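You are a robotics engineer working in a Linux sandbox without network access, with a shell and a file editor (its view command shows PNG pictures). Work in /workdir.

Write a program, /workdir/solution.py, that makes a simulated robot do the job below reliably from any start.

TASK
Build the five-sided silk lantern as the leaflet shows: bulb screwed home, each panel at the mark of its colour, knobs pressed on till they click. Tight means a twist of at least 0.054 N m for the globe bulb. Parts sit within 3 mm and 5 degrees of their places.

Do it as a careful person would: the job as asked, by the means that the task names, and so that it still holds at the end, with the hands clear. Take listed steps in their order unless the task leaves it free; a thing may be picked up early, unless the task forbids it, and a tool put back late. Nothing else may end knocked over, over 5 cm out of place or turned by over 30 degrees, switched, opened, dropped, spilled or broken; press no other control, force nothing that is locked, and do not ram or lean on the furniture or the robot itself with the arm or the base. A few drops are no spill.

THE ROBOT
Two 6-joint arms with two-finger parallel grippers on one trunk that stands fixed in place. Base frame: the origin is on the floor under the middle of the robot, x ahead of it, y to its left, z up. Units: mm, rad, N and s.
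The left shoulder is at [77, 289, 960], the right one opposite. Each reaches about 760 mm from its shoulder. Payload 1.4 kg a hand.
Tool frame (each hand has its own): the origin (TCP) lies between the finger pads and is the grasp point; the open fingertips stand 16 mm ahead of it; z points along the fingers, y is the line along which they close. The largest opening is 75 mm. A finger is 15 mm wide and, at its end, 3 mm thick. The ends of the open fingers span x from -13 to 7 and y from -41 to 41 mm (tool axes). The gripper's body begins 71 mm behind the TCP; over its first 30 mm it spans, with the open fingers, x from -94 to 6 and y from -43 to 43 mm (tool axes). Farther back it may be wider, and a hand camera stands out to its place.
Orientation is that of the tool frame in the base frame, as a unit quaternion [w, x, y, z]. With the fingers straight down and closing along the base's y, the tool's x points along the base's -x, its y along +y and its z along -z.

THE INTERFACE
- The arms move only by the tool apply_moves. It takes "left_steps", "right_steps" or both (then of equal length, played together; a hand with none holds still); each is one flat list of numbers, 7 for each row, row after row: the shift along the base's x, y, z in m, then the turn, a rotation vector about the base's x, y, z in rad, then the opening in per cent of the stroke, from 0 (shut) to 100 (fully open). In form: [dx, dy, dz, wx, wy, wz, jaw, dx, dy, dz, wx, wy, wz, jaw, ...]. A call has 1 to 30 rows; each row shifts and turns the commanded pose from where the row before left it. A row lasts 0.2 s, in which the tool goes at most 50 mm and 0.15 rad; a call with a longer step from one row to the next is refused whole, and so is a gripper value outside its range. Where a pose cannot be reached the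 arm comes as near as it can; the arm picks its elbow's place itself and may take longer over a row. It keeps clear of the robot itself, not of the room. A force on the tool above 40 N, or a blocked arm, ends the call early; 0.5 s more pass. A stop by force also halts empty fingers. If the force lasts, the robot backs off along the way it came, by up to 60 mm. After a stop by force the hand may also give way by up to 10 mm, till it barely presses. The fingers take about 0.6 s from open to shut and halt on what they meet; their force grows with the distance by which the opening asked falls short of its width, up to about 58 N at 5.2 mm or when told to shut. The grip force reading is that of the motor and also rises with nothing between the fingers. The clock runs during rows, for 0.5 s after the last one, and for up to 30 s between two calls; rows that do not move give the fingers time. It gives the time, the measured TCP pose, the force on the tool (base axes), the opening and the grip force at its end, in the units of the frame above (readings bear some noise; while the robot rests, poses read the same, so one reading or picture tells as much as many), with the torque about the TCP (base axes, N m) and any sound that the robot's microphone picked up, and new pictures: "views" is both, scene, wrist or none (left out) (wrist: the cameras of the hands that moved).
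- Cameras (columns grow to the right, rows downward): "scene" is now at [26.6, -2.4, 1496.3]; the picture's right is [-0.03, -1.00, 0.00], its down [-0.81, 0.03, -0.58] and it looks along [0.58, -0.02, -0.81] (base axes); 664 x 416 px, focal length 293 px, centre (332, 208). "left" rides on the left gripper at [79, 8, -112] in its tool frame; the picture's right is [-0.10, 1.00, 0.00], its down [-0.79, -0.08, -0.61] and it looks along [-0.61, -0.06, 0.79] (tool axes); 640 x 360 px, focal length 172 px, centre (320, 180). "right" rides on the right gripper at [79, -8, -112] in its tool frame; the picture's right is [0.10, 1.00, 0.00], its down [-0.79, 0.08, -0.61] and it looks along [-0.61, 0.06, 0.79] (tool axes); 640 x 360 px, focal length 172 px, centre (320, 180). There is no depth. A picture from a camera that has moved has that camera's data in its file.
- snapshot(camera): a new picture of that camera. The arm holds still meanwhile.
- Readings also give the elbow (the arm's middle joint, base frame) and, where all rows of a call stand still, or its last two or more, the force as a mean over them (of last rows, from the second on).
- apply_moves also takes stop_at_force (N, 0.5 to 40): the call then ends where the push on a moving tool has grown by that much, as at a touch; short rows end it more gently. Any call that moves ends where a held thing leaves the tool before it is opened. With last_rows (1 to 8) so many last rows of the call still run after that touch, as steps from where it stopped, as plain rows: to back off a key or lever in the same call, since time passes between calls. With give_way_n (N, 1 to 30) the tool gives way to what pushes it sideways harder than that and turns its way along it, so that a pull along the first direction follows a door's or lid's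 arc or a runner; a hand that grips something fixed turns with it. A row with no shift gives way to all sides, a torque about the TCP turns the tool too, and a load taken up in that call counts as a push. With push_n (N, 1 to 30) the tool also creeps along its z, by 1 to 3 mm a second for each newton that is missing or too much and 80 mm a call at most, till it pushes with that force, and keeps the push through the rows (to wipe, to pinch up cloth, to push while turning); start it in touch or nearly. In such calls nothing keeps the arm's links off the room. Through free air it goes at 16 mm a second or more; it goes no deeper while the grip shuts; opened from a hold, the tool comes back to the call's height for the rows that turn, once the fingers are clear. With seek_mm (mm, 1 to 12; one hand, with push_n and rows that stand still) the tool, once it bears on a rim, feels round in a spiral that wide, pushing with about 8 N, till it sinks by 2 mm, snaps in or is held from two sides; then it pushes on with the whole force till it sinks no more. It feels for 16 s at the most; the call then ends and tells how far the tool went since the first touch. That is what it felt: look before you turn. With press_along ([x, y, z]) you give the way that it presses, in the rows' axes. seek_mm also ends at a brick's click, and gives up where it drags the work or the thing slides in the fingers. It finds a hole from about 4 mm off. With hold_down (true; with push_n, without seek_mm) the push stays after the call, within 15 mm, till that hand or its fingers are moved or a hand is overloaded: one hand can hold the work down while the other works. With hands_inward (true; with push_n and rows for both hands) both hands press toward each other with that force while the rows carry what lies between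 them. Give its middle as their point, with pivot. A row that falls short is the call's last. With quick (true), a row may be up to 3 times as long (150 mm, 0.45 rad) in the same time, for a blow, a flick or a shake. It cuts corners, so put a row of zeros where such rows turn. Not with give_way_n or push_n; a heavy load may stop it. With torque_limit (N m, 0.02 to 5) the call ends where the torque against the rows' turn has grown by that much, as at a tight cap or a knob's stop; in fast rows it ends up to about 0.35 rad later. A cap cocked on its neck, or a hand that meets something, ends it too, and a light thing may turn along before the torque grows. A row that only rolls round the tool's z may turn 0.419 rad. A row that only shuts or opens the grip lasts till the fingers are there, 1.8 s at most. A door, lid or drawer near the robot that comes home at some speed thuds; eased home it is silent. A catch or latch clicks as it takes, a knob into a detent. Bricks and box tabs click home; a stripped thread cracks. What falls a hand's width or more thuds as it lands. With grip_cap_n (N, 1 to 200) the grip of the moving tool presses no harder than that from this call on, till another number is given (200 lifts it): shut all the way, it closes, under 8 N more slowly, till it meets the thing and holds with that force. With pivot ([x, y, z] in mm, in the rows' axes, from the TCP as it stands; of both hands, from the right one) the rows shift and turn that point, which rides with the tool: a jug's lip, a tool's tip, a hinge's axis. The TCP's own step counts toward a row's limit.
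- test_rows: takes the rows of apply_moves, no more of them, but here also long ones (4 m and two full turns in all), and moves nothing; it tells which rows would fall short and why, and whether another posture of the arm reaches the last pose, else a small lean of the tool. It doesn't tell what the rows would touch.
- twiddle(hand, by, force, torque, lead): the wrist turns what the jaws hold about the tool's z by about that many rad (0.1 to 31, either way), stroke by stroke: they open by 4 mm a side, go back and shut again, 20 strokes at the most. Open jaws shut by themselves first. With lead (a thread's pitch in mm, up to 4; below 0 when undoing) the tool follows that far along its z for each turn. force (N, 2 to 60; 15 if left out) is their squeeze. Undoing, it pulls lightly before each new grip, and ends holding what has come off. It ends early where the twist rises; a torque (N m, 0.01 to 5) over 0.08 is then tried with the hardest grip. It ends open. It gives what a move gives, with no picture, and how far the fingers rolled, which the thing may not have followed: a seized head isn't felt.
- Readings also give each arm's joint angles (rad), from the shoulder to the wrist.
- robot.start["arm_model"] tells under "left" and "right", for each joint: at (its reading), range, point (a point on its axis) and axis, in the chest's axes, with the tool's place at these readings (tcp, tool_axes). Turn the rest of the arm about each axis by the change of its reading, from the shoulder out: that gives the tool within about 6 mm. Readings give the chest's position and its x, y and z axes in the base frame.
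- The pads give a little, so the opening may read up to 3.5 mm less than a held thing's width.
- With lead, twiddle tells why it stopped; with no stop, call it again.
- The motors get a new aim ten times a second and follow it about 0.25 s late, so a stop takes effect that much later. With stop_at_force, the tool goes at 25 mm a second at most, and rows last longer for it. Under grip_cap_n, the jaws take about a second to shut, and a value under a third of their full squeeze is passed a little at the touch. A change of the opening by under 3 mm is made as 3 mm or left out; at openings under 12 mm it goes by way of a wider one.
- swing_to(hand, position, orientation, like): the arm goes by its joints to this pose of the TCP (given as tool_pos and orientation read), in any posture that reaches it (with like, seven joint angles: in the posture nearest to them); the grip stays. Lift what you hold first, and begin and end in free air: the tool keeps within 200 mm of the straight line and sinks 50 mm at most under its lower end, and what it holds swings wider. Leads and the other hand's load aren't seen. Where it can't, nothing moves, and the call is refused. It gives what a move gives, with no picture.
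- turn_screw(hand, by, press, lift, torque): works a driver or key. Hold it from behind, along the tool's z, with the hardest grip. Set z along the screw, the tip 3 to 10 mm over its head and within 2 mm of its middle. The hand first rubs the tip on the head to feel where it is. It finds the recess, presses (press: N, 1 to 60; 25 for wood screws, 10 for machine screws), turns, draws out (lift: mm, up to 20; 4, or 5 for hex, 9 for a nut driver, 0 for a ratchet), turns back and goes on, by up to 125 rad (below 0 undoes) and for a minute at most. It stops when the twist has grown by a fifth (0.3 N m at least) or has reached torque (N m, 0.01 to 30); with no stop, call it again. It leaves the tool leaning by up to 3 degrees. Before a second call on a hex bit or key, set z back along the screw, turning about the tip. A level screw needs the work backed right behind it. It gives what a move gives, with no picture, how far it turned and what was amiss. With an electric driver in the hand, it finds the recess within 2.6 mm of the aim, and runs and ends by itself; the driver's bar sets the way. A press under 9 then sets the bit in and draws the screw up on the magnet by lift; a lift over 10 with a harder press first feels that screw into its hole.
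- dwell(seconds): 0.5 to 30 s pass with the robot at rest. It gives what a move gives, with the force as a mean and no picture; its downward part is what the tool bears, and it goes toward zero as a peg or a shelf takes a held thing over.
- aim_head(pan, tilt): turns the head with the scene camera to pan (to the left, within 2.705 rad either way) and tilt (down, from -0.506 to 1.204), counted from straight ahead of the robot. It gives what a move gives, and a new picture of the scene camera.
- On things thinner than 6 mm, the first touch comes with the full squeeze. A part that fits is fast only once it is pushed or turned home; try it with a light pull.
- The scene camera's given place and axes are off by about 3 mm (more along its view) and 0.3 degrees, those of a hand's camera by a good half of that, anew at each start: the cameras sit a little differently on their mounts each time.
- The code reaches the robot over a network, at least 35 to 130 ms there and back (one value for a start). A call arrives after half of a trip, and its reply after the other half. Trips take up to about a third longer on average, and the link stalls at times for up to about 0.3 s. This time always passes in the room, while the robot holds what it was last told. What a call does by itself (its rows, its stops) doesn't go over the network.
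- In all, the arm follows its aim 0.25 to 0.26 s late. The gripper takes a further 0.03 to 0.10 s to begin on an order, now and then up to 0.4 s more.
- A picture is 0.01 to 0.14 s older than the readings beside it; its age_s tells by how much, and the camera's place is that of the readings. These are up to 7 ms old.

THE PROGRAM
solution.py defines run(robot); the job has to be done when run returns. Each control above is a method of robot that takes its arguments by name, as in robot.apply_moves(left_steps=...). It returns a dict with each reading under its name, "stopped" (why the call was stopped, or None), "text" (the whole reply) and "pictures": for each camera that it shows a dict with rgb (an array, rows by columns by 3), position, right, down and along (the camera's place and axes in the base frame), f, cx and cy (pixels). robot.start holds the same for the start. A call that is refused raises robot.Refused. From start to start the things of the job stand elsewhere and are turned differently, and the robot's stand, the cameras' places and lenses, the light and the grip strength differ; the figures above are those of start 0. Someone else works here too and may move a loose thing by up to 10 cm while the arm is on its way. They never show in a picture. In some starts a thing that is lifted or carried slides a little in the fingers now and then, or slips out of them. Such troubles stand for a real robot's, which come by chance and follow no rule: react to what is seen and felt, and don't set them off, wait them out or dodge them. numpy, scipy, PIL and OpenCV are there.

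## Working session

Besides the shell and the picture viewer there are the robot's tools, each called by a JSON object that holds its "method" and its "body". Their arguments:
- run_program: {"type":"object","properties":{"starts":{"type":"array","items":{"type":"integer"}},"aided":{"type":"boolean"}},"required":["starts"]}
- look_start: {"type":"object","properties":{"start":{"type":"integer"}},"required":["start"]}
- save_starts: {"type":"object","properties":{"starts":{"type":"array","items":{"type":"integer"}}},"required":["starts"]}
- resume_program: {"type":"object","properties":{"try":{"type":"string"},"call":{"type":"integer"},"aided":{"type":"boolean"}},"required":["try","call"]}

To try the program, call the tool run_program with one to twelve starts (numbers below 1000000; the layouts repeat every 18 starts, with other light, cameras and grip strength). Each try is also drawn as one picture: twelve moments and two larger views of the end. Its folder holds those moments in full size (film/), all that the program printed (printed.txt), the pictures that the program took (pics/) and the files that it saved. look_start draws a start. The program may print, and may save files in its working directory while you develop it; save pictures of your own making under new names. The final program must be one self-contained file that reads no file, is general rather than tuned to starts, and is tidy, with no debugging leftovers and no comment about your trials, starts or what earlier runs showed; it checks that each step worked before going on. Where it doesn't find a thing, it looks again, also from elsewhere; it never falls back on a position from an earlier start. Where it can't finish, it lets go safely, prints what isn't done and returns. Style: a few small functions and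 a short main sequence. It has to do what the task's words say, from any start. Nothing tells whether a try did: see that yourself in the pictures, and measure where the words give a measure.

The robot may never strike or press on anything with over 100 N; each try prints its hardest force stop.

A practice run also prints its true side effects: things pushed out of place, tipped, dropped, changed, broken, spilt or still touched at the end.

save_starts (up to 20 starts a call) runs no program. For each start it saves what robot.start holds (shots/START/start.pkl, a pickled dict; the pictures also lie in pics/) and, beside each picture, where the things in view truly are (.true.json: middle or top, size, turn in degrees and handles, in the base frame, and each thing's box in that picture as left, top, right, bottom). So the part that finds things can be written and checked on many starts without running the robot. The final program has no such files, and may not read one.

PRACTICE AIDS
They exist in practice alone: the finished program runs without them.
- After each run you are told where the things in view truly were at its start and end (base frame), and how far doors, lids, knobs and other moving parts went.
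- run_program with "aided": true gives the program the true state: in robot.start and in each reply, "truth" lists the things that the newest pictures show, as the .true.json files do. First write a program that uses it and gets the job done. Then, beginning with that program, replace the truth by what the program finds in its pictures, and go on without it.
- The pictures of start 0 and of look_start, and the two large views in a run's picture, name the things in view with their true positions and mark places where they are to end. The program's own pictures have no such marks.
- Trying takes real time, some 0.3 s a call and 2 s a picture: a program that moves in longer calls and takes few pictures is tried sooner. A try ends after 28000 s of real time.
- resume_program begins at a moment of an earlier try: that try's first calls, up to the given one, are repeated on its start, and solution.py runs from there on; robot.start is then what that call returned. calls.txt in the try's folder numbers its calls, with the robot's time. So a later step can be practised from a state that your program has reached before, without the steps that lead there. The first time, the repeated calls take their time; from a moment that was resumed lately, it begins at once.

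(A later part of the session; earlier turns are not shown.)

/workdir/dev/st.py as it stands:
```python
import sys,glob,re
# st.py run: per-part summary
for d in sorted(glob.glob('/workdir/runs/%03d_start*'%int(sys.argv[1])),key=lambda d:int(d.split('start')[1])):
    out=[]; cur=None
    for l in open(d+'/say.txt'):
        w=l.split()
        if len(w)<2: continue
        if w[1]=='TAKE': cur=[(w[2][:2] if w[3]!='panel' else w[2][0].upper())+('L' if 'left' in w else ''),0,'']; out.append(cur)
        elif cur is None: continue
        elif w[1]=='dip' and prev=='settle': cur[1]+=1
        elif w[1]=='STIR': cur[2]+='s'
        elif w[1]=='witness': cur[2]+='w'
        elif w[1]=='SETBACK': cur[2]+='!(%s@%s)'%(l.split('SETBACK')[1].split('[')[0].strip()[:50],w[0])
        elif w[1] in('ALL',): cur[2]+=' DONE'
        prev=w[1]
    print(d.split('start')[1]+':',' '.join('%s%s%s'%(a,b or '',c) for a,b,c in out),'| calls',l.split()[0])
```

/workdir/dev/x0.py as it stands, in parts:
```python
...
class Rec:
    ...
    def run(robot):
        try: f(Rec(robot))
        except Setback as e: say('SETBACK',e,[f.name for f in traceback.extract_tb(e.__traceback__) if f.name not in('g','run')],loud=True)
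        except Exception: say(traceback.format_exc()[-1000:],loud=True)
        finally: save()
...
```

{"method": "run_program", "body": {"starts": [2,3,6,10], "aided": true}}

```text
start 2: the program ran to its end; ended at 1264 s after 871 calls; force stops 0; side effects: ln knob4 is still touched; picture: runs/039_start2/film.png
truly, at the start (base frame, mm): lantern base middle [385.0, -187.0, 770.0], turned -173.0 degrees; grooved post middle [513.0, -349.0, 816.0], turned 180.0 degrees; blue silk panel middle [376.0, -417.0, 801.0], turned 1.0 degrees; grooved post middle [513.0, -394.0, 816.0], turned 180.0 degrees; red silk panel middle [377.0, -494.0, 801.0], turned 1.0 degrees; grooved post middle [512.0, -439.0, 816.0], turned 180.0 degrees; yellow silk panel middle [375.0, -386.0, 801.0], turned 1.0 degrees; grooved post middle [512.0, -484.0, 816.0], turned 180.0 degrees; green silk panel middle [376.0, -458.0, 801.0], turned 1.0 degrees; grooved post middle [512.0, -529.0, 816.0], turned 180.0 degrees; purple silk panel middle [378.0, -525.0, 801.0], turned 1.0 degrees; five-sided crown ring middle [462.0, 75.0, 745.0], turned -90.0 degrees; globe bulb middle [445.0, 250.0, 756.0], turned 75.0 degrees; brass ball knob middle [333.0, 23.0, 750.0], turned 107.0 degrees; brass ball knob middle [319.0, -32.0, 750.0], turned -75.0 degrees; brass ball knob middle [276.0, 38.0, 750.0], turned -139.0 degrees
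truly, at the end (base frame, mm): lantern base middle [350.0, -163.0, 770.0], turned 162.0 degrees; grooved post middle [411.0, -111.0, 832.0], turned 36.0 degrees; blue silk panel middle [370.0, -209.0, 829.0], turned 18.0 degrees; grooved post middle [411.0, -196.0, 832.0], turned -36.0 degrees; red silk panel middle [411.0, -154.0, 829.0], turned 90.0 degrees; grooved post middle [330.0, -85.0, 832.0], turned 108.0 degrees; yellow silk panel middle [371.0, -98.0, 829.0], turned -18.0 degrees; grooved post middle [330.0, -222.0, 832.0], turned -108.0 degrees; green silk panel middle [305.0, -120.0, 829.0], turned 53.0 degrees; grooved post middle [281.0, -154.0, 832.0], turned 180.0 degrees; purple silk panel middle [305.0, -188.0, 829.0], turned -54.0 degrees; five-sided crown ring middle [360.0, -148.0, 890.0], turned -54.0 degrees; globe bulb middle [353.0, -154.0, 818.0], turned 86.0 degrees; brass ball knob middle [333.0, 23.0, 750.0], turned 107.0 degrees; brass ball knob middle [319.0, -32.0, 750.0], turned -75.0 degrees; brass ball knob middle [276.0, 38.0, 750.0], turned -139.0 degrees
548   [apply_moves]  right hand out of reach, approached as far as the arm can: row 1 (row 1: the arm would meet the other arm; short by 13.0 mm and 0.035 rad)
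Trying again, as the right arm was stopped: out of reach
Trying again, as a call was refused: it found no way there; nothing moved
551   [apply_moves]  right hand out of reach, approached as far as the arm can: row 1 (row 1: the arm would meet the other arm; short by 16.0 mm and 0.035 rad)
Trying again, as the right arm was stopped: out of reach
Trying again, as a call was refused: it found no way there; nothing moved
569   [apply_moves]  heard: snap
Trying again, as the knob does not click
Trying again, as the knob does not click
Trying again, as the knob does not click
Trying again, as the knob does not click
Trying again, as the knob does not click
Trying again, as the knob does not click
Giving up, as the knob does not click. Not done: set_knob, set_knob, set_knob, set_knob
Trying again, as no way for the left arm
Trying again, as no way for the left arm
Trying again, as no way for the left arm
Trying again, as no way for the left arm
Trying again, as no way for the left arm
Trying again, as no way for the left arm

start 3: the program ran to its end; ended at 1100 s after 697 calls; force stops 0; side effects: none; picture: runs/039_start3/film.png
truly, at the start (base frame, mm): lantern base middle [353.0, -152.0, 770.0], turned -94.0 degrees; grooved post middle [447.0, -340.0, 816.0], turned -179.0 degrees; blue silk panel middle [310.0, -343.0, 801.0], turned 10.0 degrees; grooved post middle [448.0, -385.0, 816.0], turned -179.0 degrees; red silk panel middle [323.0, -419.0, 801.0], turned 10.0 degrees; grooved post middle [448.0, -430.0, 816.0], turned -179.0 degrees; yellow silk panel middle [304.0, -312.0, 801.0], turned 10.0 degrees; grooved post middle [449.0, -475.0, 816.0], turned -179.0 degrees; green silk panel middle [317.0, -383.0, 801.0], turned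 10.0 degrees; grooved post middle [450.0, -520.0, 816.0], turned -179.0 degrees; purple silk panel middle [329.0, -450.0, 801.0], turned 10.0 degrees; five-sided crown ring middle [414.0, 128.0, 745.0], turned -86.0 degrees; globe bulb middle [302.0, 276.0, 756.0], turned -57.0 degrees; brass ball knob middle [260.0, 10.0, 750.0], turned -53.0 degrees; brass ball knob middle [210.0, 63.0, 750.0], turned -30.0 degrees; brass ball knob middle [271.0, 195.0, 750.0], turned -84.0 degrees
truly, at the end (base frame, mm): lantern base middle [344.0, -132.0, 770.0], turned -68.0 degrees; grooved post middle [401.0, -108.0, 832.0], turned 21.0 degrees; blue silk panel middle [365.0, -86.0, 829.0], turned -32.0 degrees; grooved post middle [329.0, -64.0, 832.0], turned 94.0 degrees; red silk panel middle [296.0, -92.0, 829.0], turned 40.0 degrees; grooved post middle [381.0, -191.0, 832.0], turned -50.0 degrees; yellow silk panel middle [280.0, -158.0, 829.0], turned 112.0 degrees; grooved post middle [264.0, -119.0, 832.0], turned 166.0 degrees; green silk panel middle [338.0, -194.0, 829.0], turned 4.0 degrees; grooved post middle [296.0, -197.0, 832.0], turned -122.0 degrees; purple silk panel middle [390.0, -150.0, 829.0], turned 76.0 degrees; five-sided crown ring middle [343.0, -132.0, 890.0], turned -68.0 degrees; globe bulb middle [334.0, -136.0, 818.0], turned 69.0 degrees; brass ball knob middle [296.0, -197.0, 905.0], turned -24.0 degrees; brass ball knob middle [329.0, -64.0, 905.0], turned -62.0 degrees; brass ball knob middle [264.0, -119.0, 905.0], turned 108.0 degrees
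Trying again, as the bulb has turned in the fingers
536   [apply_moves]  heard: snap
573   [apply_moves]  heard: snap
610   [apply_moves]  heard: snap
652   [apply_moves]  heard: snap
693   [apply_moves]  heard: snap
The lantern is built.

start 6: the program ran to its end; ended at 184 s after 99 calls; force stops 0; side effects: none; picture: runs/039_start6/film.png
truly, at the start (base frame, mm): lantern base middle [321.0, -136.0, 770.0], turned 111.0 degrees; grooved post middle [449.0, -342.0, 816.0], turned 172.0 degrees; blue silk panel middle [309.0, -394.0, 801.0], turned -7.0 degrees; grooved post middle [442.0, -386.0, 816.0], turned 172.0 degrees; red silk panel middle [300.0, -470.0, 801.0], turned -7.0 degrees; grooved post middle [436.0, -431.0, 816.0], turned 172.0 degrees; yellow silk panel middle [313.0, -362.0, 801.0], turned -7.0 degrees; grooved post middle [430.0, -476.0, 816.0], turned 172.0 degrees; green silk panel middle [304.0, -434.0, 801.0], turned -7.0 degrees; grooved post middle [424.0, -520.0, 816.0], turned 172.0 degrees; purple silk panel middle [297.0, -501.0, 801.0], turned -7.0 degrees; five-sided crown ring middle [420.0, 119.0, 745.0], turned -88.0 degrees; globe bulb middle [292.0, 283.0, 757.0], turned 178.0 degrees; brass ball knob middle [221.0, 34.0, 750.0], turned 27.0 degrees; brass ball knob middle [264.0, 59.0, 750.0], turned -60.0 degrees; brass ball knob middle [206.0, 137.0, 750.0], turned 35.0 degrees
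truly, at the end (base frame, mm): lantern base middle [320.0, -131.0, 770.0], turned 97.0 degrees; grooved post middle [449.0, -342.0, 816.0], turned 172.0 degrees; blue silk panel middle [309.0, -394.0, 801.0], turned -7.0 degrees; grooved post middle [442.0, -386.0, 816.0], turned 172.0 degrees; red silk panel middle [300.0, -470.0, 801.0], turned -7.0 degrees; grooved post middle [436.0, -431.0, 816.0], turned 172.0 degrees; yellow silk panel middle [313.0, -362.0, 801.0], turned -7.0 degrees; grooved post middle [430.0, -476.0, 816.0], turned 172.0 degrees; green silk panel middle [304.0, -434.0, 801.0], turned -7.0 degrees; grooved post middle [424.0, -520.0, 816.0], turned 172.0 degrees; purple silk panel middle [297.0, -501.0, 801.0], turned -7.0 degrees; five-sided crown ring middle [420.0, 119.0, 745.0], turned -88.0 degrees; globe bulb middle [387.0, -151.0, 790.0], turned -158.0 degrees; brass ball knob middle [221.0, 34.0, 750.0], turned 27.0 degrees; brass ball knob middle [264.0, 59.0, 750.0], turned -60.0 degrees; brass ball knob middle [206.0, 137.0, 750.0], turned 35.0 degrees
Trying again, as the bulb has turned in the fingers
Trying again, as the bulb is not home
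Trying again, as the bulb is not where it was
Trying again, as the bulb is not where it was
Trying again, as no grasp takes the bulb to its place
Trying again, as no grasp takes the bulb to its place
Giving up, as no grasp takes the bulb to its place. Not done: set_bulb, screw_bulb, set_post, set_post, set_post, set_post, set_post, read_colours, set_panel, set_panel, set_panel, set_panel, set_panel, set_ring, set_knob, set_knob, set_knob, set_knob, set_knob

start 10: the program ran to its end; ended at 132 s after 79 calls; force stops 0; side effects: none; picture: runs/039_start10/film.png
truly, at the start (base frame, mm): lantern base middle [450.0, -13.0, 770.0], turned -90.0 degrees; grooved post middle [502.0, -164.0, 816.0], turned 173.0 degrees; blue silk panel middle [352.0, -230.0, 801.0], turned 16.0 degrees; grooved post middle [497.0, -208.0, 816.0], turned 173.0 degrees; red silk panel middle [373.0, -304.0, 801.0], turned 16.0 degrees; grooved post middle [491.0, -253.0, 816.0], turned 173.0 degrees; yellow silk panel middle [343.0, -200.0, 801.0], turned 16.0 degrees; grooved post middle [486.0, -298.0, 816.0], turned 173.0 degrees; green silk panel middle [363.0, -269.0, 801.0], turned 16.0 degrees; grooved post middle [481.0, -342.0, 816.0], turned 173.0 degrees; purple silk panel middle [381.0, -334.0, 801.0], turned 16.0 degrees; five-sided crown ring middle [467.0, 236.0, 745.0], turned -89.0 degrees; globe bulb middle [392.0, 357.0, 756.0], turned -100.0 degrees; brass ball knob middle [311.0, 77.0, 750.0], turned -146.0 degrees; brass ball knob middle [334.0, 134.0, 750.0], turned 155.0 degrees; brass ball knob middle [323.0, 251.0, 750.0], turned 176.0 degrees
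truly, at the end (base frame, mm): lantern base middle [351.0, -58.0, 770.0], turned -111.0 degrees; grooved post middle [502.0, -164.0, 816.0], turned 173.0 degrees; blue silk panel middle [352.0, -230.0, 801.0], turned 16.0 degrees; grooved post middle [497.0, -208.0, 816.0], turned 173.0 degrees; red silk panel middle [373.0, -304.0, 801.0], turned 16.0 degrees; grooved post middle [491.0, -253.0, 816.0], turned 173.0 degrees; yellow silk panel middle [343.0, -200.0, 801.0], turned 16.0 degrees; grooved post middle [486.0, -298.0, 816.0], turned 173.0 degrees; green silk panel middle [363.0, -269.0, 801.0], turned 16.0 degrees; grooved post middle [481.0, -342.0, 816.0], turned 173.0 degrees; purple silk panel middle [381.0, -334.0, 801.0], turned 16.0 degrees; five-sided crown ring middle [467.0, 236.0, 745.0], turned -89.0 degrees; globe bulb middle [342.0, -54.0, 824.0], turned 142.0 degrees; brass ball knob middle [311.0, 77.0, 750.0], turned -146.0 degrees; brass ball knob middle [334.0, 134.0, 750.0], turned 155.0 degrees; brass ball knob middle [323.0, 251.0, 750.0], turned 176.0 degrees
66   [apply_moves]  left hand out of reach, approached as far as the arm can: row 4 (row 4: the arm would meet the other arm; short by 29.0 mm and 0.105 rad)
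Trying again, as the left arm was stopped: out of reach
Trying again, as a call was refused: it found no way there; nothing moved
Trying again, as a call was refused: it found no way there; nothing moved
67   [apply_moves]  left hand out of reach, approached as far as the arm can: row 1 (row 1: the arm would meet the other arm; short by 37.0 mm and 0.122 rad)
Trying again, as the left arm was stopped: out of reach
Trying again, as a call was refused: it found no way there; nothing moved
Trying again, as a call was refused: it found no way there; nothing moved
68   [apply_moves]  left hand out of reach, approached as far as the arm can: row 1 (row 1: the arm would meet the other arm; short by 37.0 mm and 0.122 rad)
Giving up, as the left arm was stopped: out of reach. Not done: screw_bulb, set_post, set_post, set_post, set_post, set_post, read_colours, set_panel, set_panel, set_panel, set_panel, set_panel, set_ring, set_knob, set_knob, set_knob, set_knob, set_knob
Trying again, as a call was refused: it found no way there; nothing moved
Trying again, as a call was refused: it found no way there; nothing moved
69   [apply_moves]  left hand out of reach, approached as far as the arm can: row 1 (row 1: the arm would meet the other arm; short by 36.0 mm and 0.122 rad)
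Trying again, as the left arm was stopped: out of reach
Trying again, as a call was refused: it found no way there; nothing moved
Trying again, as a call was refused: it found no way there; nothing moved
70   [apply_moves]  left hand out of reach, approached as far as the arm can: row 1 (row 1: the arm would meet the other arm; short by 38.0 mm and 0.122 rad)
Trying again, as the left arm was stopped: out of reach
```

```bash
cd /workdir; python dev/st.py 39; cat tmp/d1.txt; grep -h "table felt" runs/039*/say.txt
```

```text
2: buL1w po1 po1 po1 po2 po1 Y1 B1 G1 R1 P1 ri1 kn3w!(the right arm was stopped: out of reach@548)!(a call was refused: it found no way there; nothing@548)!(the right arm was stopped: out of reach@551)!(a call was refused: it found no way there; nothing@551) knL11w!(the knob does not click@690)!(the knob does not click@720)!(the knob does not click@751)!(the knob does not click@780)!(the knob does not click@809)!(the knob does not click@838)!(FINAL the knob does not click@866)!(no way for the left arm@869)!(no way for the left arm@869)!(no way for the left arm@869)!(no way for the left arm@869)!(no way for the left arm@869)!(no way for the left arm@869) | calls 869
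3: buL1w!(the bulb has turned in the fingers@43)w po1 po1 po1 po1 po1 Y1 B1 G1 R1 P1 ri1 kn1 kn1 kn1 kn1 knL1 DONE | calls 697
6: buL2w!(the bulb has turned in the fingers@41)w!(the bulb is not home@86) bu!(the bulb is not where it was@89) bu!(the bulb is not where it was@95)!(no grasp takes the bulb to its place@99)!(no grasp takes the bulb to its place@99)!(FINAL no grasp takes the bulb to its place@99) | calls 99
10: buL1w!(the left arm was stopped: out of reach@66)!(a call was refused: it found no way there; nothing@66)!(a call was refused: it found no way there; nothing@66)!(the left arm was stopped: out of reach@67)!(a call was refused: it found no way there; nothing@67)!(a call was refused: it found no way there; nothing@67)!(FINAL the left arm was stopped: out of reach@68)!(a call was refused: it found no way there; nothing@68)!(a call was refused: it found no way there; nothing@68)!(the left arm was stopped: out of reach@69)!(a call was refused: it found no way there; nothing@69)!(a call was refused: it found no way there; nothing@69)!(the left arm was stopped: out of reach@70) | calls 70
0 bu:l0.8(33>50) po:r0.9(30>30) po:r1.0(40>40) po:r0.8(30>30) po:r0.7(30>30) po:r0.5(30>30) po:r0.4(30>30) ye:r1.1(10>10) bl:r1.1(40>40) gr:r0.4(20>20) re:r0.4(20>20) pu:r0.5(30>30) ri:l0.4(30>30) kn:r0.8(10>10) kn:l0.9(20>20) kn:l0.9(20>20) kn:r0.8(10>10) kn:l1.6(40>40) calls 376 29s
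1 bu:l0.7(24>50) po:r0.3(0>0) po:r0.2(10>10) po:r0.2(10>10) po:r0.1(10>10) po:r0.1(10>10) ye:r0.4(20>20) bl:r0.4(10>10) gr:r0.6(30>30) re:r0.3(10>10) pu:r0.3(10>10) ri:r0.2(0>0) kn:r0.8(10>10) kn:l0.7(10>10) kn:r0.9(10>10) kn:r1.3(20>20) !!no grasp takes the knob to its place ['set_knob', 'build_in', 'bring', 'next_move'] calls 342 61s
4 bu:l2.2(42>70) po:r0.5(20>20) po:r0.6(30>30) po:r0.5(20>20) po:r0.5(30>30) po:r0.4(20>20) po:r0.3(20>20) ye:r1.3(20>20) bl:r1.5(50>50) gr:r0.4(20>20) re:r0.4(20>20) pu:r0.6(30>30) ri:l0.2(10>10) kn:l0.7(10>10) kn:l0.6(10>10) kn:l0.9(20>20) kn:r0.9(20>20) kn:l1.9(40>40) !!no way for the left arm ['set_knob', 'build_in', 'bring', 'put', 'go', 'travel'] calls 365 84s
5 !!no grasp takes the bulb to its place ['set_bulb', 'build_in', 'bring', 'next_move'] calls 16 5s
7 bu:l0.6(30>40) po:r1.1(20>20) po:r0.4(20>20) po:r0.3(20>20) po:r0.3(20>20) po:r0.2(20>20) ye:r0.4(20>20) bl:r0.3(10>10) gr:r0.3(10>10) re:r0.6(30>30) pu:r0.5(10>10) ri:l0.3(20>20) kn:r0.5(0>0) kn:l0.7(10>10) kn:l1.2(30>30) kn:r0.9(20>20) kn:r1.2(30>30) calls 367 32s
8 bu:r1.7(28>70) po:r0.3(10>10) po:r0.2(10>10) po:r0.2(10>10) po:r0.1(10>10) po:r0.1(0>0) ye:r0.6(10>10) bl:r0.8(30>30) gr:r0.3(10>10) re:r0.3(10>10) pu:r0.4(20>20) ri:r0.2(10>10) kn:r0.5(0>0) kn:r0.8(10>10) kn:l0.8(10>10) kn:r0.7(0>0) kn:r2.5(20>20) calls 362 30s
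9 bu:l0.8(33>50) po:r0.6(20>20) po:r0.4(20>20) po:r0.5(30>30) po:r0.3(20>20) po:r0.3(20>20) po:r0.2(20>20) ye:r0.8(30>30) bl:r0.6(10>10) gr:r0.4(20>20) re:r0.3(10>10) pu:r0.3(10>10) ri:l0.3(20>20) kn:l0.7(10>10) kn:r0.5(0>0) kn:r0.8(10>10) kn:l1.1(20>20) kn:l1.6(40>40) calls 375 33s
11 bu:l0.6(30>40) po:r2.4(0>0) po:r0.3(20>20) po:r0.4(20>20) po:r0.3(20>20) po:r0.2(20>20) ye:r0.5(10>10) bl:r0.6(30>30) gr:r0.3(10>10) re:r0.3(10>10) pu:r0.4(20>20) ri:l0.4(30>30) kn:l0.9(20>20) kn:r0.5(0>0) kn:r0.7(0>0) kn:r0.6(0>0) kn:l1.7(40>40) calls 362 28s
12 bu:l0.9(17>60) po:r0.4(20>20) po:r0.2(10>10) po:r0.3(10>10) po:r0.1(0>0) po:r0.2(0>0) ye:r0.4(10>10) pu:r1.1(30>30) gr:r0.5(20>20) re:r0.8(20>20) bl:r0.3(10>10) ri:l0.1(0>0) kn:l0.5(0>0) kn:l1.2(20>20) kn:l0.6(0>0) kn:l1.9(30>30) kn:l1.2(20>20) calls 361 30s
13 bu:l1.0(39>40) po:r0.1(0>0) po:r0.2(10>10) po:r0.1(0>0) po:r0.2(0>0) po:r0.1(10>10) ye:r0.4(10>10) bl:r0.3(10>10) gr:r0.3(10>10) re:r0.5(20>20) pu:r0.4(10>10) ri:r0.2(0>0) kn:r0.5(0>0) kn:l1.3(20>20) kn:r1.2(20>20) kn:r0.7(0>0) kn:r1.7(40>40) calls 359 35s
14 bu:l0.8(17>60) po:r0.2(0>0) po:r0.3(10>10) po:r0.2(10>10) po:r0.3(20>20) po:r0.2(20>20) ye:r0.3(10>10) bl:r0.5(30>30) gr:r0.4(10>10) re:r0.4(20>20) pu:r0.3(10>10) ri:l0.3(20>20) kn:l0.7(10>10) kn:r0.5(0>0) kn:r0.5(0>0) kn:l0.9(20>20) !!no grasp takes the knob to its place ['set_knob', 'build_in', 'bring', 'next_move'] calls 349 30s
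15 bu:l0.8(11>60) po:r0.1(0>0) po:r0.2(10>10) po:r0.2(10>10) po:r0.2(0>0) po:r0.1(0>0) ye:r0.4(20>20) bl:r0.4(10>10) gr:r0.5(20>20) re:r0.3(10>10) pu:r0.3(10>10) ri:l0.2(10>10) kn:l0.6(10>10) kn:l1.0(10>10) kn:l0.9(20>20) kn:l0.9(20>20) kn:r1.3(20>20) calls 361 21s
16 bu:l0.6(30>40) po:r0.5(20>20) po:r0.4(20>20) po:r0.4(20>20) po:r0.4(20>20) po:r0.4(20>20) po:r0.2(20>20) ye:r0.6(10>10) bl:r0.8(30>30) gr:r0.3(10>10) re:r0.3(10>10) pu:r0.4(20>20) ri:l0.3(20>20) kn:l0.8(10>10) kn:l0.9(20>20) kn:l1.2(30>30) kn:r0.5(0>0) kn:r0.8(10>10) calls 376 25s
17 !!no grasp takes the bulb to its place ['set_bulb', 'build_in', 'bring', 'next_move'] calls 18 2s
515   table felt dz -4.6 F [2.1 1.5 -0.7]
590   table felt dz 0.9 F [0.7 0.6 -0.6]
510   table felt dz -3.3 F [-0.2 0.7 -1.5]
548   table felt dz -0.8 F [0.1 0.7 -0.6]
588   table felt dz 1.2 F [1.1 2.6 -1.0]
625   table felt dz -1.8 F [1.2 1.4 -1.2]
668   table felt dz -3.3 F [0.8 -0.1 -0.9]
```

```bash
cd /workdir
awk '/TAKE bulb/,0' runs/039_start10/say.txt | cut -c1-170 | head -40; echo; awk '/TAKE bulb/,0' runs/039_start6/say.txt | cut -c1-170 | head -70; echo;  awk '/TAKE bulb/,/truth bulb/' runs/039_start3/say.txt | cut -c1-170 | head -40
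```

```text
30 TAKE bulb left cost 0.7 lean 31 40 [417.4 345.7 745.6]
33     l see bulb 39/0.95 [-4.4 -4.0 -4.2 -0.2 0.5 1.6] 
36     l see bulb 41/1.00 [1.7 -0.9 -0.3 0.0 0.0 2.2] 
39   gripped 39.4 [-0.4 0.0 -2.1 0.0 -0.0 -0.0] F [-1.1 -0.2 0.6]
41     l held bulb 21/0.51 [-0.5 -0.2 -0.6 0.0 -0.3 0.0] 
43   witness at [-46.3 199.2 122.6] lean 39
44     l see base 216/0.89 [0.1 -2.5 6.4 -1.0 -0.3 -0.4] 
45     r see base 269/0.87 [-1.2 -2.4 -3.9 -0.4 0.2 -0.1] 
45     r held bulb 29/0.91 [1.1 -2.0 1.8 1.6 1.1 1.2] 
45     l held bulb 34/0.83 [-0.8 0.1 -0.2 -0.0 -0.4 -0.0] 
48    glide [0.4 -3.2 10.0 -1.1 -0.1 -0.1] F [-0.2 2.0 -0.7] o 39.4
49     l see base 208/0.89 [-1.7 -1.1 -0.0 -0.1 0.1 -0.1] 
50     r see base 247/0.82 [1.2 0.8 0.4 0.1 -0.2 0.1] 
50     r held bulb 31/0.86 [0.2 -0.2 0.1 0.1 0.5 0.1] 
50     l held bulb 38/0.93 [0.6 0.0 0.9 -0.0 1.0 -0.0] 
54    settle [0.5 -1.2 5.1 -0.8 -0.0 -0.0] F [-0.8 0.8 -1.3] o 39.4
55    dip [0.5 -1.3 5.1 -0.9 0.0 -0.0] F [-0.3 0.9 -0.6] o 39.4
58    dip [-0.1 -1.2 0.6 -1.2 0.1 -0.2] F [0.6 -0.2 2.1] o 39.4
59    glide [-0.3 -1.0 0.8 -0.9 0.3 -0.5] F [2.1 3.0 3.0] o 39.4
60    bear [-0.2 -1.5 0.5 -0.9 0.3 -0.7] F [0.5 2.2 3.9] o 39.4
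61    bear [-0.5 -1.1 1.0 -0.8 0.4 -0.7] F [0.8 2.1 1.2] o 39.4
64     l see base 295/0.92 [0.3 -0.3 0.9 -0.2 0.2 -0.1] 
64     l see bulb 40/0.98 [0.1 -0.0 0.1 0.0 0.1 0.0] 
64    truth bulb [0.3 0.5 84.0] y163 t0;
65 CHECKPOINT s3
66   [apply_moves]  left hand out of reach, approached as far as the arm can: row 4 (row 4: the arm would meet the other arm; short by 29.0 mm and 0.105 rad)
66 SETBACK the left arm was stopped: out of reach ['screw_bulb', 'go', 'park', 'travel', 'travel', 'follow', 'follow', 'play']
66 SETBACK a call was refused: it found no way there; nothing moved ['back_off', 'anchor', 'call']
66 SETBACK a call was refused: it found no way there; nothing moved ['back_off', 'anchor', 'call']
67   [apply_moves]  left hand out of reach, approached as far as the arm can: row 1 (row 1: the arm would meet the other arm; short by 37.0 mm and 0.122 rad)
67 SETBACK the left arm was stopped: out of reach ['screw_bulb', 'go', 'park', 'travel', 'travel', 'follow', 'follow', 'play']
67 SETBACK a call was refused: it found no way there; nothing moved ['back_off', 'anchor', 'call']
67 SETBACK a call was refused: it found no way there; nothing moved ['back_off', 'anchor', 'call']
68   [apply_moves]  left hand out of reach, approached as far as the arm can: row 1 (row 1: the arm would meet the other arm; short by 37.0 mm and 0.122 rad)
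68 SETBACK FINAL the left arm was stopped: out of reach ['screw_bulb', 'go', 'park', 'travel', 'travel', 'follow', 'follow', 'play']
68 SETBACK a call was refused: it found no way there; nothing moved ['stand_down', 'back_off', 'anchor', 'call']
68 SETBACK a call was refused: it found no way there; nothing moved ['back_off', 'anchor', 'call']
69   [apply_moves]  left hand out of reach, approached as far as the arm can: row 1 (row 1: the arm would meet the other arm; short by 36.0 mm and 0.122 rad)
69 SETBACK the left arm was stopped: out of reach ['stand_down', 'park', 'travel', 'travel', 'follow', 'follow', 'play']
69 SETBACK a call was refused: it found no way there; nothing moved ['back_off', 'anchor', 'call']

25 TAKE bulb left cost 0.7 lean 21 50 [266.6 295.2 745.5]
28     l see bulb 46/0.84 [1.8 5.0 -0.7 0.0 -0.1 -2.1] 
32     l see bulb 45/0.83 [-0.5 -1.0 -0.7 0.0 -0.0 -0.1] 
35   gripped 39.6 [0.4 0.0 -1.5 -0.0 0.2 -0.0] F [0.2 -0.3 1.1]
37     l held bulb 44/0.81 [-3.7 -0.4 1.6 -0.0 -3.5 0.2] 
39   witness at [-12.4 -208.2 123.9] lean 30
40     l see base 249/0.94 [-1.5 -2.6 0.8 -0.2 0.2 0.1] 
41     r see base 313/0.94 [-3.2 -0.1 1.1 -0.5 0.4 -0.1] 
41     r held bulb 20/0.59 [-15.3 -0.8 7.0 1.3 -19.2 0.1] 
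41     l held bulb 36/0.67 [12.7 0.2 -3.8 -0.3 13.4 -0.7] 
41 SETBACK the bulb has turned in the fingers ['set_bulb', 'build_in', 'bring', 'put', 'take_aim', 'check_hold']
41     l held bulb 35/0.65 [0.5 0.0 -0.3 -0.0 0.6 0.0] 
44   witness at [137.4 -153.6 126.5] lean 30
45     l see base 215/0.87 [-4.2 -0.6 1.1 0.1 0.2 -0.7] 
46     r see base 317/0.93 [0.2 0.0 0.3 -0.0 -0.0 0.0] 
46     r held bulb 23/0.72 [-11.4 1.1 4.2 -1.0 -18.3 1.0] 
46     l held bulb 39/0.71 [11.3 -1.1 -4.9 0.9 16.8 -1.5] 
51    glide [-0.5 1.5 14.2 0.3 -0.0 -0.1] F [-0.7 -2.8 0.1] o 39.6
52     l see base 237/0.90 [1.6 0.6 0.1 -0.0 -0.1 0.1] 
53     r see base 295/0.94 [2.3 0.0 1.3 0.1 -0.3 -0.3] 
53     r held bulb 15/0.48 [0.2 -0.0 -1.5 0.0 0.3 -0.0] BAD
53     l held bulb 38/0.70 [1.3 -0.2 -0.4 0.3 1.2 -0.3] 
60    settle [0.4 3.9 16.3 0.1 0.3 -0.3] F [-1.2 -1.8 -0.5] o 39.6
63    dip [-0.2 1.1 8.5 -0.9 0.5 -0.2] F [-0.6 0.6 2.5] o 39.6
65    dip [0.2 1.1 8.0 -0.9 0.4 -0.3] F [-0.5 -1.9 3.8] o 39.6
66    dip [-0.4 1.5 10.1 -0.7 0.3 -0.3] F [0.6 2.5 -0.2] o 39.6
67    glide [-0.6 -1.3 10.1 -0.7 0.0 0.1] F [0.7 2.8 0.4] o 39.6
68     l see base 239/0.90 [-0.7 -0.3 1.1 -0.1 0.1 0.0] 
69     r see base 294/0.93 [0.5 -0.2 -0.0 0.0 -0.0 -0.1] 
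69     r held bulb 16/0.52 [-1.1 -0.0 0.8 0.0 -0.1 -0.0] 
69     l held bulb 37/0.67 [-0.3 -0.2 1.0 0.2 -1.6 -0.1] 
76    settle [2.6 0.2 8.0 0.7 -0.7 0.0] F [1.1 2.5 0.5] o 39.6
77    dip [2.6 0.1 6.9 0.6 -0.6 0.0] F [1.1 -0.3 1.8] o 39.6
80    dip [5.2 0.2 1.7 0.3 -1.3 -0.2] F [-0.2 -1.4 3.8] o 39.6
81    glide [5.1 0.6 1.9 0.4 -1.2 -0.2] F [0.2 -2.8 1.5] o 39.6
82    bear [5.3 0.5 1.6 0.3 -1.3 -0.3] F [-0.5 -3.1 3.9] o 39.6
83    bear [5.4 0.8 2.2 0.1 -1.2 -0.3] F [-0.6 -3.0 1.5] o 39.6
86     l see base 250/0.70 [0.4 0.8 -0.2 -0.0 0.0 0.1] 
86     l see bulb 8/0.15 [-1.6 0.3 1.2 -0.1 -1.1 -0.0] BAD
86 SETBACK the bulb is not home ['set_bulb', 'build_in']
86 TAKE bulb right cost 0.2 lean 0 0 [332.7 -129.0 791.4]
89     r see base 290/0.78 [-2.5 1.0 -1.7 0.1 0.4 0.1] 
89     r see bulb 4/0.10 [-0.2 0.8 -0.2 -1.0 -0.3 0.0] BAD
89 SETBACK the bulb is not where it was ['set_bulb', 'build_in', 'bring', 'take', 'close_in', 'approach', 'sight']
93   spot bulb True [446.6 -217.8 745.6] 0.58
93 TAKE bulb right cost 1.3 lean 33 40 [446.6 -217.8 745.6]
95     r see bulb 14/0.45 [7.0 -0.7 9.7 1.1 -0.4 -0.7] BAD
95 SETBACK the bulb is not where it was ['set_bulb', 'build_in', 'bring', 'take', 'close_in', 'approach', 'sight']
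99   spot bulb True [457.7 -144.3 745.6] 0.41
99 SETBACK no grasp takes the bulb to its place ['set_bulb', 'build_in', 'bring', 'next_move']
99 SETBACK no grasp takes the bulb to its place ['set_bulb', 'build_in', 'bring', 'next_move']
99 SETBACK FINAL no grasp takes the bulb to its place ['set_bulb', 'build_in', 'bring', 'next_move']
99 CHECKPOINT s3
99 STOOD DOWN

27 TAKE bulb left cost 0.7 lean 30 40 [315.3 253.3 745.6]
30     l see bulb 41/1.00 [6.2 3.2 -2.1 0.0 0.1 -6.7] 
33     l see bulb 41/1.00 [0.2 -2.0 -0.1 0.0 -0.1 -0.7] 
37   gripped 38.9 [-1.6 -0.0 -2.1 0.0 0.0 0.0] F [0.1 -0.3 0.8]
39     l held bulb 27/0.66 [0.7 0.1 0.4 -0.0 0.5 -0.0] 
41   witness at [-143.0 -146.0 124.7] lean 20
42     l see base 231/0.91 [-2.7 -1.3 -0.6 0.8 0.4 -0.8] 
43     r see base 304/0.89 [-2.0 -5.9 -3.5 -0.5 -0.1 0.3] 
43     r held bulb 28/0.72 [0.3 3.0 3.5 -2.1 3.6 -1.7] 
43     l held bulb 28/0.72 [2.1 -1.9 2.7 0.5 4.0 0.6] 
43 SETBACK the bulb has turned in the fingers ['set_bulb', 'build_in', 'bring', 'put', 'take_aim', 'check_hold']
43     l held bulb 28/0.72 [0.1 -0.0 0.1 0.0 0.2 0.0] 
46   witness at [-139.5 -79.3 97.8] lean 19
47     l see base 246/0.93 [0.1 -1.8 0.9 -0.2 0.1 -0.1] 
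48     r see base 284/0.90 [0.1 1.6 0.5 0.3 0.0 -0.4] 
48     r held bulb 28/0.67 [-2.1 1.6 -2.0 -0.9 -2.4 -0.3] 
48     l held bulb 21/0.54 [0.8 -0.8 0.3 0.2 0.5 0.2] 
50    glide [1.1 0.6 15.4 -0.2 -0.6 0.1] F [-0.0 -0.2 0.2] o 38.5
51     l see base 240/0.93 [-0.4 0.2 -0.8 0.2 0.1 -0.1] 
52     r see base 271/0.91 [1.0 0.4 0.2 0.0 -0.1 0.0] 
52     r held bulb 30/0.71 [-0.3 0.2 -0.0 -0.2 -0.3 -0.1] 
52     l held bulb 21/0.54 [0.3 -0.4 0.1 0.1 0.2 0.1] 
54    settle [-0.3 -1.7 15.1 -0.9 -0.2 -0.0] F [0.2 0.3 0.9] o 38.5
56    dip [0.7 0.3 7.3 -0.2 -0.6 -0.0] F [-0.6 0.5 -0.2] o 38.5
58    dip [-0.1 0.7 1.2 0.8 -0.3 0.8] F [-1.0 -0.6 2.2] o 38.5
59    glide [-0.5 0.7 1.1 0.7 -0.1 0.6] F [-0.6 -1.3 2.9] o 38.5
60    bear [-0.3 1.1 0.2 0.9 0.2 0.7] F [-0.3 -1.0 5.2] o 38.5
61    bear [-0.8 0.8 1.0 0.8 0.5 0.7] F [0.0 -0.5 3.3] o 38.5
64     l see base 320/0.95 [0.8 -0.4 0.7 0.1 -0.0 -0.0] 
64     l see bulb 40/0.98 [0.0 0.0 0.2 -0.0 0.0 -0.0] 
64    truth bulb [-0.6 0.0 84.0] y48 t0;
```

```bash
cd /workdir && awk '/TAKE knob/,0' runs/039_start2/say.txt | cut -c1-150 | head -130
```

```text
500 TAKE knob right cost 0.5 lean 0 0 [315.4 145.5 740.0]
502     r see knob 25/0.76 [-2.4 2.3 0.5 0.1 -0.0 0.1] 
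505     r see knob 34/0.76 [-1.8 1.0 0.4 0.0 -0.0 0.1] 
515   table felt dz -4.6 F [2.1 1.5 -0.7]
516     r see knob 36/0.82 [-1.6 2.2 0.4 0.1 -0.0 0.1] 
520   gripped 17.6 [0.2 0.0 0.9 0.0 -0.0 0.0] F [-0.1 -0.1 -0.1]
522     r held knob 34/0.89 [0.1 -0.0 -0.0 -0.0 -0.0 -0.0] 
524     r see ring 159/0.70 [0.9 -3.1 -7.7 -0.6 -1.6 -0.7] 
524     r held knob 28/0.74 [0.0 0.1 -0.0 -0.0 -0.0 0.0] 
528    glide [0.4 0.9 12.8 -0.4 -0.1 -0.0] F [-0.9 -0.2 0.2] o 17.6
529     r see ring 131/0.58 [-0.2 1.0 0.0 0.0 -0.1 -0.0] 
529     r held knob 26/0.68 [0.2 0.0 0.0 -0.0 0.0 0.0] 
531    settle [0.5 0.7 12.2 -0.5 -0.0 0.0] F [0.6 -1.0 -0.1] o 17.6
532    dip [0.0 -0.7 5.6 -2.1 0.1 0.0] F [-0.1 -0.7 3.1] o 17.6
533    dip [-1.1 0.8 5.4 -2.6 0.5 0.0] F [0.7 -1.6 7.4] o 17.6
534    dip [-2.5 1.1 10.0 -2.1 0.5 0.0] F [0.4 0.2 -0.4] o 17.6
535    glide [-0.6 2.2 17.0 0.3 -0.0 -0.1] F [0.3 1.5 0.2] o 17.6
536     r see ring 129/0.61 [0.3 -0.6 0.2 -0.1 -0.2 -0.1] 
536     r held knob 22/0.55 [-0.2 -0.0 -0.0 -0.0 -0.0 -0.0] 
539    settle [2.4 2.0 16.8 0.2 0.1 -0.1] F [0.2 1.9 0.7] o 17.6
540    dip [-0.1 4.0 14.8 -1.0 1.0 -0.1] F [1.6 -1.3 10.5] o 17.6
541    dip [-1.3 4.0 14.9 -1.6 1.4 -0.1] F [0.6 -2.0 9.3] o 17.6
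542    dip [-0.4 3.9 12.8 -1.9 1.6 -0.1] F [1.0 -1.4 4.5] o 17.6
543    glide [4.1 2.2 15.3 0.2 0.1 -0.1] F [0.8 1.3 0.0] o 17.6
544    glide [2.1 3.4 37.6 0.3 -0.1 -0.4] F [1.0 -0.4 -2.1] o 17.6
545   witness at [-141.9 146.3 122.6] lean 30
546     r see ring 179/0.81 [1.0 -0.8 1.7 0.2 0.9 0.2] 
547     l see ring 268/0.89 [3.3 3.3 -2.0 -0.1 1.0 0.6] 
547     l held knob 18/0.75 [-0.5 0.0 0.8 -0.0 0.1 0.0] 
547     r held knob 27/0.71 [0.1 -0.0 -0.0 -0.0 -0.0 0.0] 
547    settle [0.4 0.8 34.6 1.0 -0.7 -0.6] F [-0.3 -0.1 -2.0] o 17.6
548   [apply_moves]  right hand out of reach, approached as far as the arm can: row 1 (row 1: the arm would meet the other arm; short by 13.0 mm and 0
548 SETBACK the right arm was stopped: out of reach ['set_knob', 'build_in', 'bring', 'put', 'enter', 'glide', 'follow', 'follow', 'play']
548 SETBACK a call was refused: it found no way there; nothing moved ['back_off', 'anchor', 'call']
551   [apply_moves]  right hand out of reach, approached as far as the arm can: row 1 (row 1: the arm would meet the other arm; short by 16.0 mm and 0
551 SETBACK the right arm was stopped: out of reach ['back_off', 'withdraw', 'glide', 'follow', 'follow', 'play']
551 SETBACK a call was refused: it found no way there; nothing moved ['back_off', 'anchor', 'call']
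553     r held knob 28/0.74 [0.1 -0.1 -0.0 -0.0 -0.0 0.0] 
556     r see ring 193/0.89 [-1.9 1.2 -0.0 0.1 0.6 0.2] 
556     r held knob 26/0.68 [0.2 0.1 -0.0 -0.0 -0.0 -0.0] 
557    settle [0.5 0.4 33.8 -0.5 0.0 90.2] F [0.3 -1.5 -0.5] o 17.6
558    glide [-1.2 0.7 14.5 0.1 0.3 0.5] F [-0.1 0.3 0.5] o 17.6
559     r see ring 174/0.92 [0.5 -0.2 0.1 0.2 0.3 0.0] 
559     r held knob 26/0.65 [0.1 0.1 0.0 -0.0 -0.0 -0.0] 
563    settle [1.2 0.3 12.4 0.0 -0.6 0.0] F [-0.3 0.0 0.4] o 17.6
564    dip [-0.1 -0.0 5.3 -0.2 1.0 -0.0] F [-0.1 -0.8 0.3] o 17.6
565    dip [-1.7 -0.2 0.7 -0.3 2.1 -0.0] F [-0.5 -0.6 3.6] o 17.6
566    glide [-0.6 0.2 0.8 0.0 -0.2 -0.0] F [1.0 0.5 2.1] o 17.6
567    bear [-0.6 0.2 0.3 0.0 -0.4 0.0] F [0.9 0.2 7.4] o 17.6
568    bear [-0.5 0.2 0.1 0.0 -0.6 0.0] F [1.6 0.1 12.2] o 17.6
569   [apply_moves]  heard: snap
569    bear [-0.4 -0.4 -1.0 -0.1 -0.9 0.0] F [1.5 -0.1 14.2] o 17.6
570    bear [-0.8 -0.1 -0.3 -0.1 -0.8 -0.0] F [0.3 -0.1 1.6] o 17.6
572    truth
572 CHECKPOINT s17
572 TAKE knob left cost 0.9 lean 20 20 [322.2 241.7 740.0]
575     l see knob 35/0.80 [-1.6 -0.1 0.1 -0.0 0.1 -0.0] 
581     l see knob 36/0.82 [-0.7 -0.7 -0.3 0.1 0.1 -0.0] 
590   table felt dz 0.9 F [0.7 0.6 -0.6]
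591     l see knob 32/0.73 [2.5 -1.1 0.1 -0.1 -0.2 0.0] 
597   gripped 18.0 [-0.5 0.0 -1.8 0.0 0.6 0.0] F [-0.5 -0.6 -0.2]
599     l held knob 34/0.79 [-0.0 -0.1 -0.0 0.0 0.0 0.0] 
601     l see ring 149/0.58 [-1.6 5.0 3.6 0.2 1.9 -1.2] 
601     l held knob 32/0.76 [0.1 -0.1 -0.0 0.0 0.0 -0.0] 
606    glide [4.5 2.0 11.4 -0.3 -0.5 0.1] F [1.7 0.7 0.4] o 18.0
607     l see ring 138/0.66 [-0.4 0.6 0.4 -0.1 0.1 -0.2] 
607     l held knob 33/0.77 [-0.2 0.0 -0.0 -0.0 -0.0 -0.0] 
614    settle [2.8 1.4 10.5 -0.2 0.1 0.2] F [1.6 0.8 0.4] o 18.0
615    dip [3.0 1.4 5.8 -0.3 0.6 0.2] F [-2.1 0.1 2.6] o 18.0
616    dip [7.5 2.2 5.6 -0.6 0.1 0.2] F [-3.8 -0.9 4.5] o 18.0
618    dip [7.3 2.9 11.8 -0.6 -1.2 0.2] F [-1.4 -0.1 -1.5] o 18.0
619    glide [5.7 3.0 11.2 -0.5 -0.9 0.3] F [2.3 1.5 0.5] o 18.0
620     l see ring 135/0.64 [0.7 1.0 0.2 0.0 -0.1 -0.1] 
620     l held knob 32/0.74 [-0.1 0.0 -0.0 -0.0 -0.0 0.0] 
627    settle [1.1 1.4 9.5 -0.5 0.4 0.2] F [0.3 0.1 -0.4] o 18.0
628    dip [2.1 1.4 7.7 -0.6 0.4 0.1] F [-2.3 -0.6 3.7] o 18.0
629    dip [6.4 2.3 7.5 -1.0 -0.0 -0.0] F [-3.5 -1.7 3.5] o 18.0
630    dip [7.2 2.6 11.2 -0.9 -0.7 0.1] F [-0.9 -0.4 -0.6] o 18.0
631    glide [1.9 2.9 7.9 -0.6 0.0 0.4] F [2.4 2.1 0.4] o 18.0
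632    glide [7.2 3.1 36.6 -0.3 -1.5 0.4] F [-0.1 0.5 -1.2] o 18.0
633   witness at [0.3 -214.2 119.0] lean 20
634     l see ring 171/0.66 [-0.1 -0.7 1.4 -0.1 0.0 -0.1] 
635     r see ring 297/0.92 [-0.8 -1.6 0.1 -0.3 -1.7 1.2] 
635     r held knob 0/0.00 [0.0 0.0 0.0 0.0 0.0 0.0] BAD
635     l held knob 34/0.79 [0.2 0.1 0.0 -0.0 0.0 0.0] 
639    settle [2.9 2.4 37.3 -0.7 -0.3 0.3] F [0.8 0.0 0.6] o 18.0
640    glide [4.8 2.8 10.7 -0.5 -0.4 0.3] F [3.4 0.7 0.5] o 18.0
641     l see ring 142/0.67 [-0.4 0.9 -0.5 0.1 0.4 -0.2] 
642     r see ring 260/0.87 [2.1 -1.2 1.1 0.1 -0.3 -0.4] 
642     r held knob 0/0.00 [0.0 0.0 0.0 0.0 0.0 0.0] BAD
642     l held knob 32/0.74 [-0.2 0.0 -0.0 -0.0 -0.0 0.0] 
649    settle [4.0 1.6 10.8 -0.3 -0.5 0.2] F [0.1 0.1 -0.8] o 18.0
650    dip [4.1 1.8 5.5 -0.4 0.1 0.3] F [-1.5 -0.1 1.6] o 18.0
652    dip [8.8 3.3 4.7 -0.5 -0.1 0.3] F [-4.3 -0.9 5.4] o 18.0
655    dip [6.2 3.9 9.1 -0.8 -1.1 0.4] F [-0.9 0.1 0.2] o 18.0
656    glide [5.9 3.8 14.0 -0.5 -1.0 0.3] F [-0.1 -0.2 -0.5] o 18.0
657     l see ring 138/0.64 [-0.4 -0.5 -0.5 0.1 0.1 0.1] 
658     r see ring 265/0.90 [0.1 -0.2 -0.5 -0.2 -0.0 0.1] 
658     r held knob 5/0.36 [18.2 -0.3 22.0 0.0 -0.7 -0.0] BAD
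658     l held knob 6/0.43 [0.4 0.3 0.0 -0.0 0.0 0.0] BAD
665    settle [-4.1 2.9 -12.0 -0.4 -1.7 0.2] F [-0.8 0.1 -1.1] o 18.0
667    dip [0.2 3.6 7.7 -0.1 -4.4 0.2] F [0.1 0.7 -0.1] o 18.0
668    dip [0.3 4.1 -6.9 -0.3 -2.9 0.2] F [-2.9 -0.9 -1.4] o 18.0
669    glide [8.7 4.7 -4.4 -0.6 -1.3 0.4] F [-3.6 -0.3 -0.2] o 18.0
670    glide [6.8 2.5 14.7 -0.3 -1.5 0.1] F [-2.3 0.5 -0.3] o 18.0
671     l see ring 183/0.71 [0.4 -0.7 0.9 -0.0 -0.7 0.4] 
672     r see ring 268/0.91 [0.2 0.1 0.2 -0.1 0.3 -0.1] 
672     r held knob 9/0.20 [-1.2 0.0 -5.9 -0.0 0.8 0.0] BAD
672     l held knob 15/0.33 [4.0 -0.1 0.0 0.0 0.0 -0.0] BAD
672     l held knob 15/0.33 [7.1 -2.3 0.0 0.1 0.1 -0.0] BAD
679    settle [0.5 2.8 19.9 -0.5 -0.2 0.4] F [-0.4 -0.2 -0.8] o 18.0
680    dip [-1.2 2.3 1.0 -1.0 2.0 0.4] F [-1.2 0.1 0.5] o 18.0
681    dip [-0.9 3.2 -12.9 -1.2 3.4 0.5] F [-3.0 -0.8 -0.7] o 18.0
682    glide [4.1 4.0 -7.7 -0.6 -0.1 0.5] F [3.5 1.0 0.6] o 18.0
683    bear [-1.4 3.9 -20.1 -0.7 1.9 0.5] F [-0.5 -0.3 0.3] o 18.0
684    bear [-2.8 3.7 -24.9 -0.8 2.5 0.6] F [-2.2 -0.4 5.3] o 18.0
685    bear [-3.3 4.0 -25.7 -0.8 2.7 0.6] F [-2.1 -0.2 9.1] o 18.0
686    bear [-3.2 4.2 -26.3 -0.7 2.8 0.6] F [-2.2 -0.7 12.7] o 18.0
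687    bear [-3.2 4.3 -26.9 -0.7 2.8 0.6] F [-1.5 -0.4 16.1] o 18.0
688    bear [-3.2 4.3 -27.4 -0.7 2.8 0.5] F [-0.8 -0.3 21.3] o 18.0
689    bear [-3.6 4.6 -28.6 -0.6 3.0 0.6] F [-2.0 -0.5 22.5] o 18.0
690    bear [-1.1 3.6 -23.2 -0.9 2.2 0.5] F [-2.0 -0.3 -0.7] o 18.0
690 SETBACK the knob does not click ['set_knob', 'build_in', 'press']
692    glide [9.1 3.5 10.1 -0.3 -1.1 0.3] F [1.9 0.5 0.0] o 18.0
693     l held knob 10/0.22 [0.1 -0.3 0.0 0.0 0.0 -0.0] BAD
693     l held knob 12/0.27 [6.8 -3.9 -0.1 0.2 0.1 -0.0] BAD
696     l see ring 219/0.78 [-0.0 -1.5 -2.0 -0.0 0.0 0.1] 
696     l held knob 15/0.34 [0.6 -2.4 -0.0 0.1 0.0 -0.0] BAD
696     l held knob 15/0.33 [13.6 -2.7 0.0 0.1 0.1 -0.0] BAD
700    settle [1.3 1.9 35.2 -0.3 0.1 0.1] F [-2.1 -0.5 -2.2] o 18.0
```

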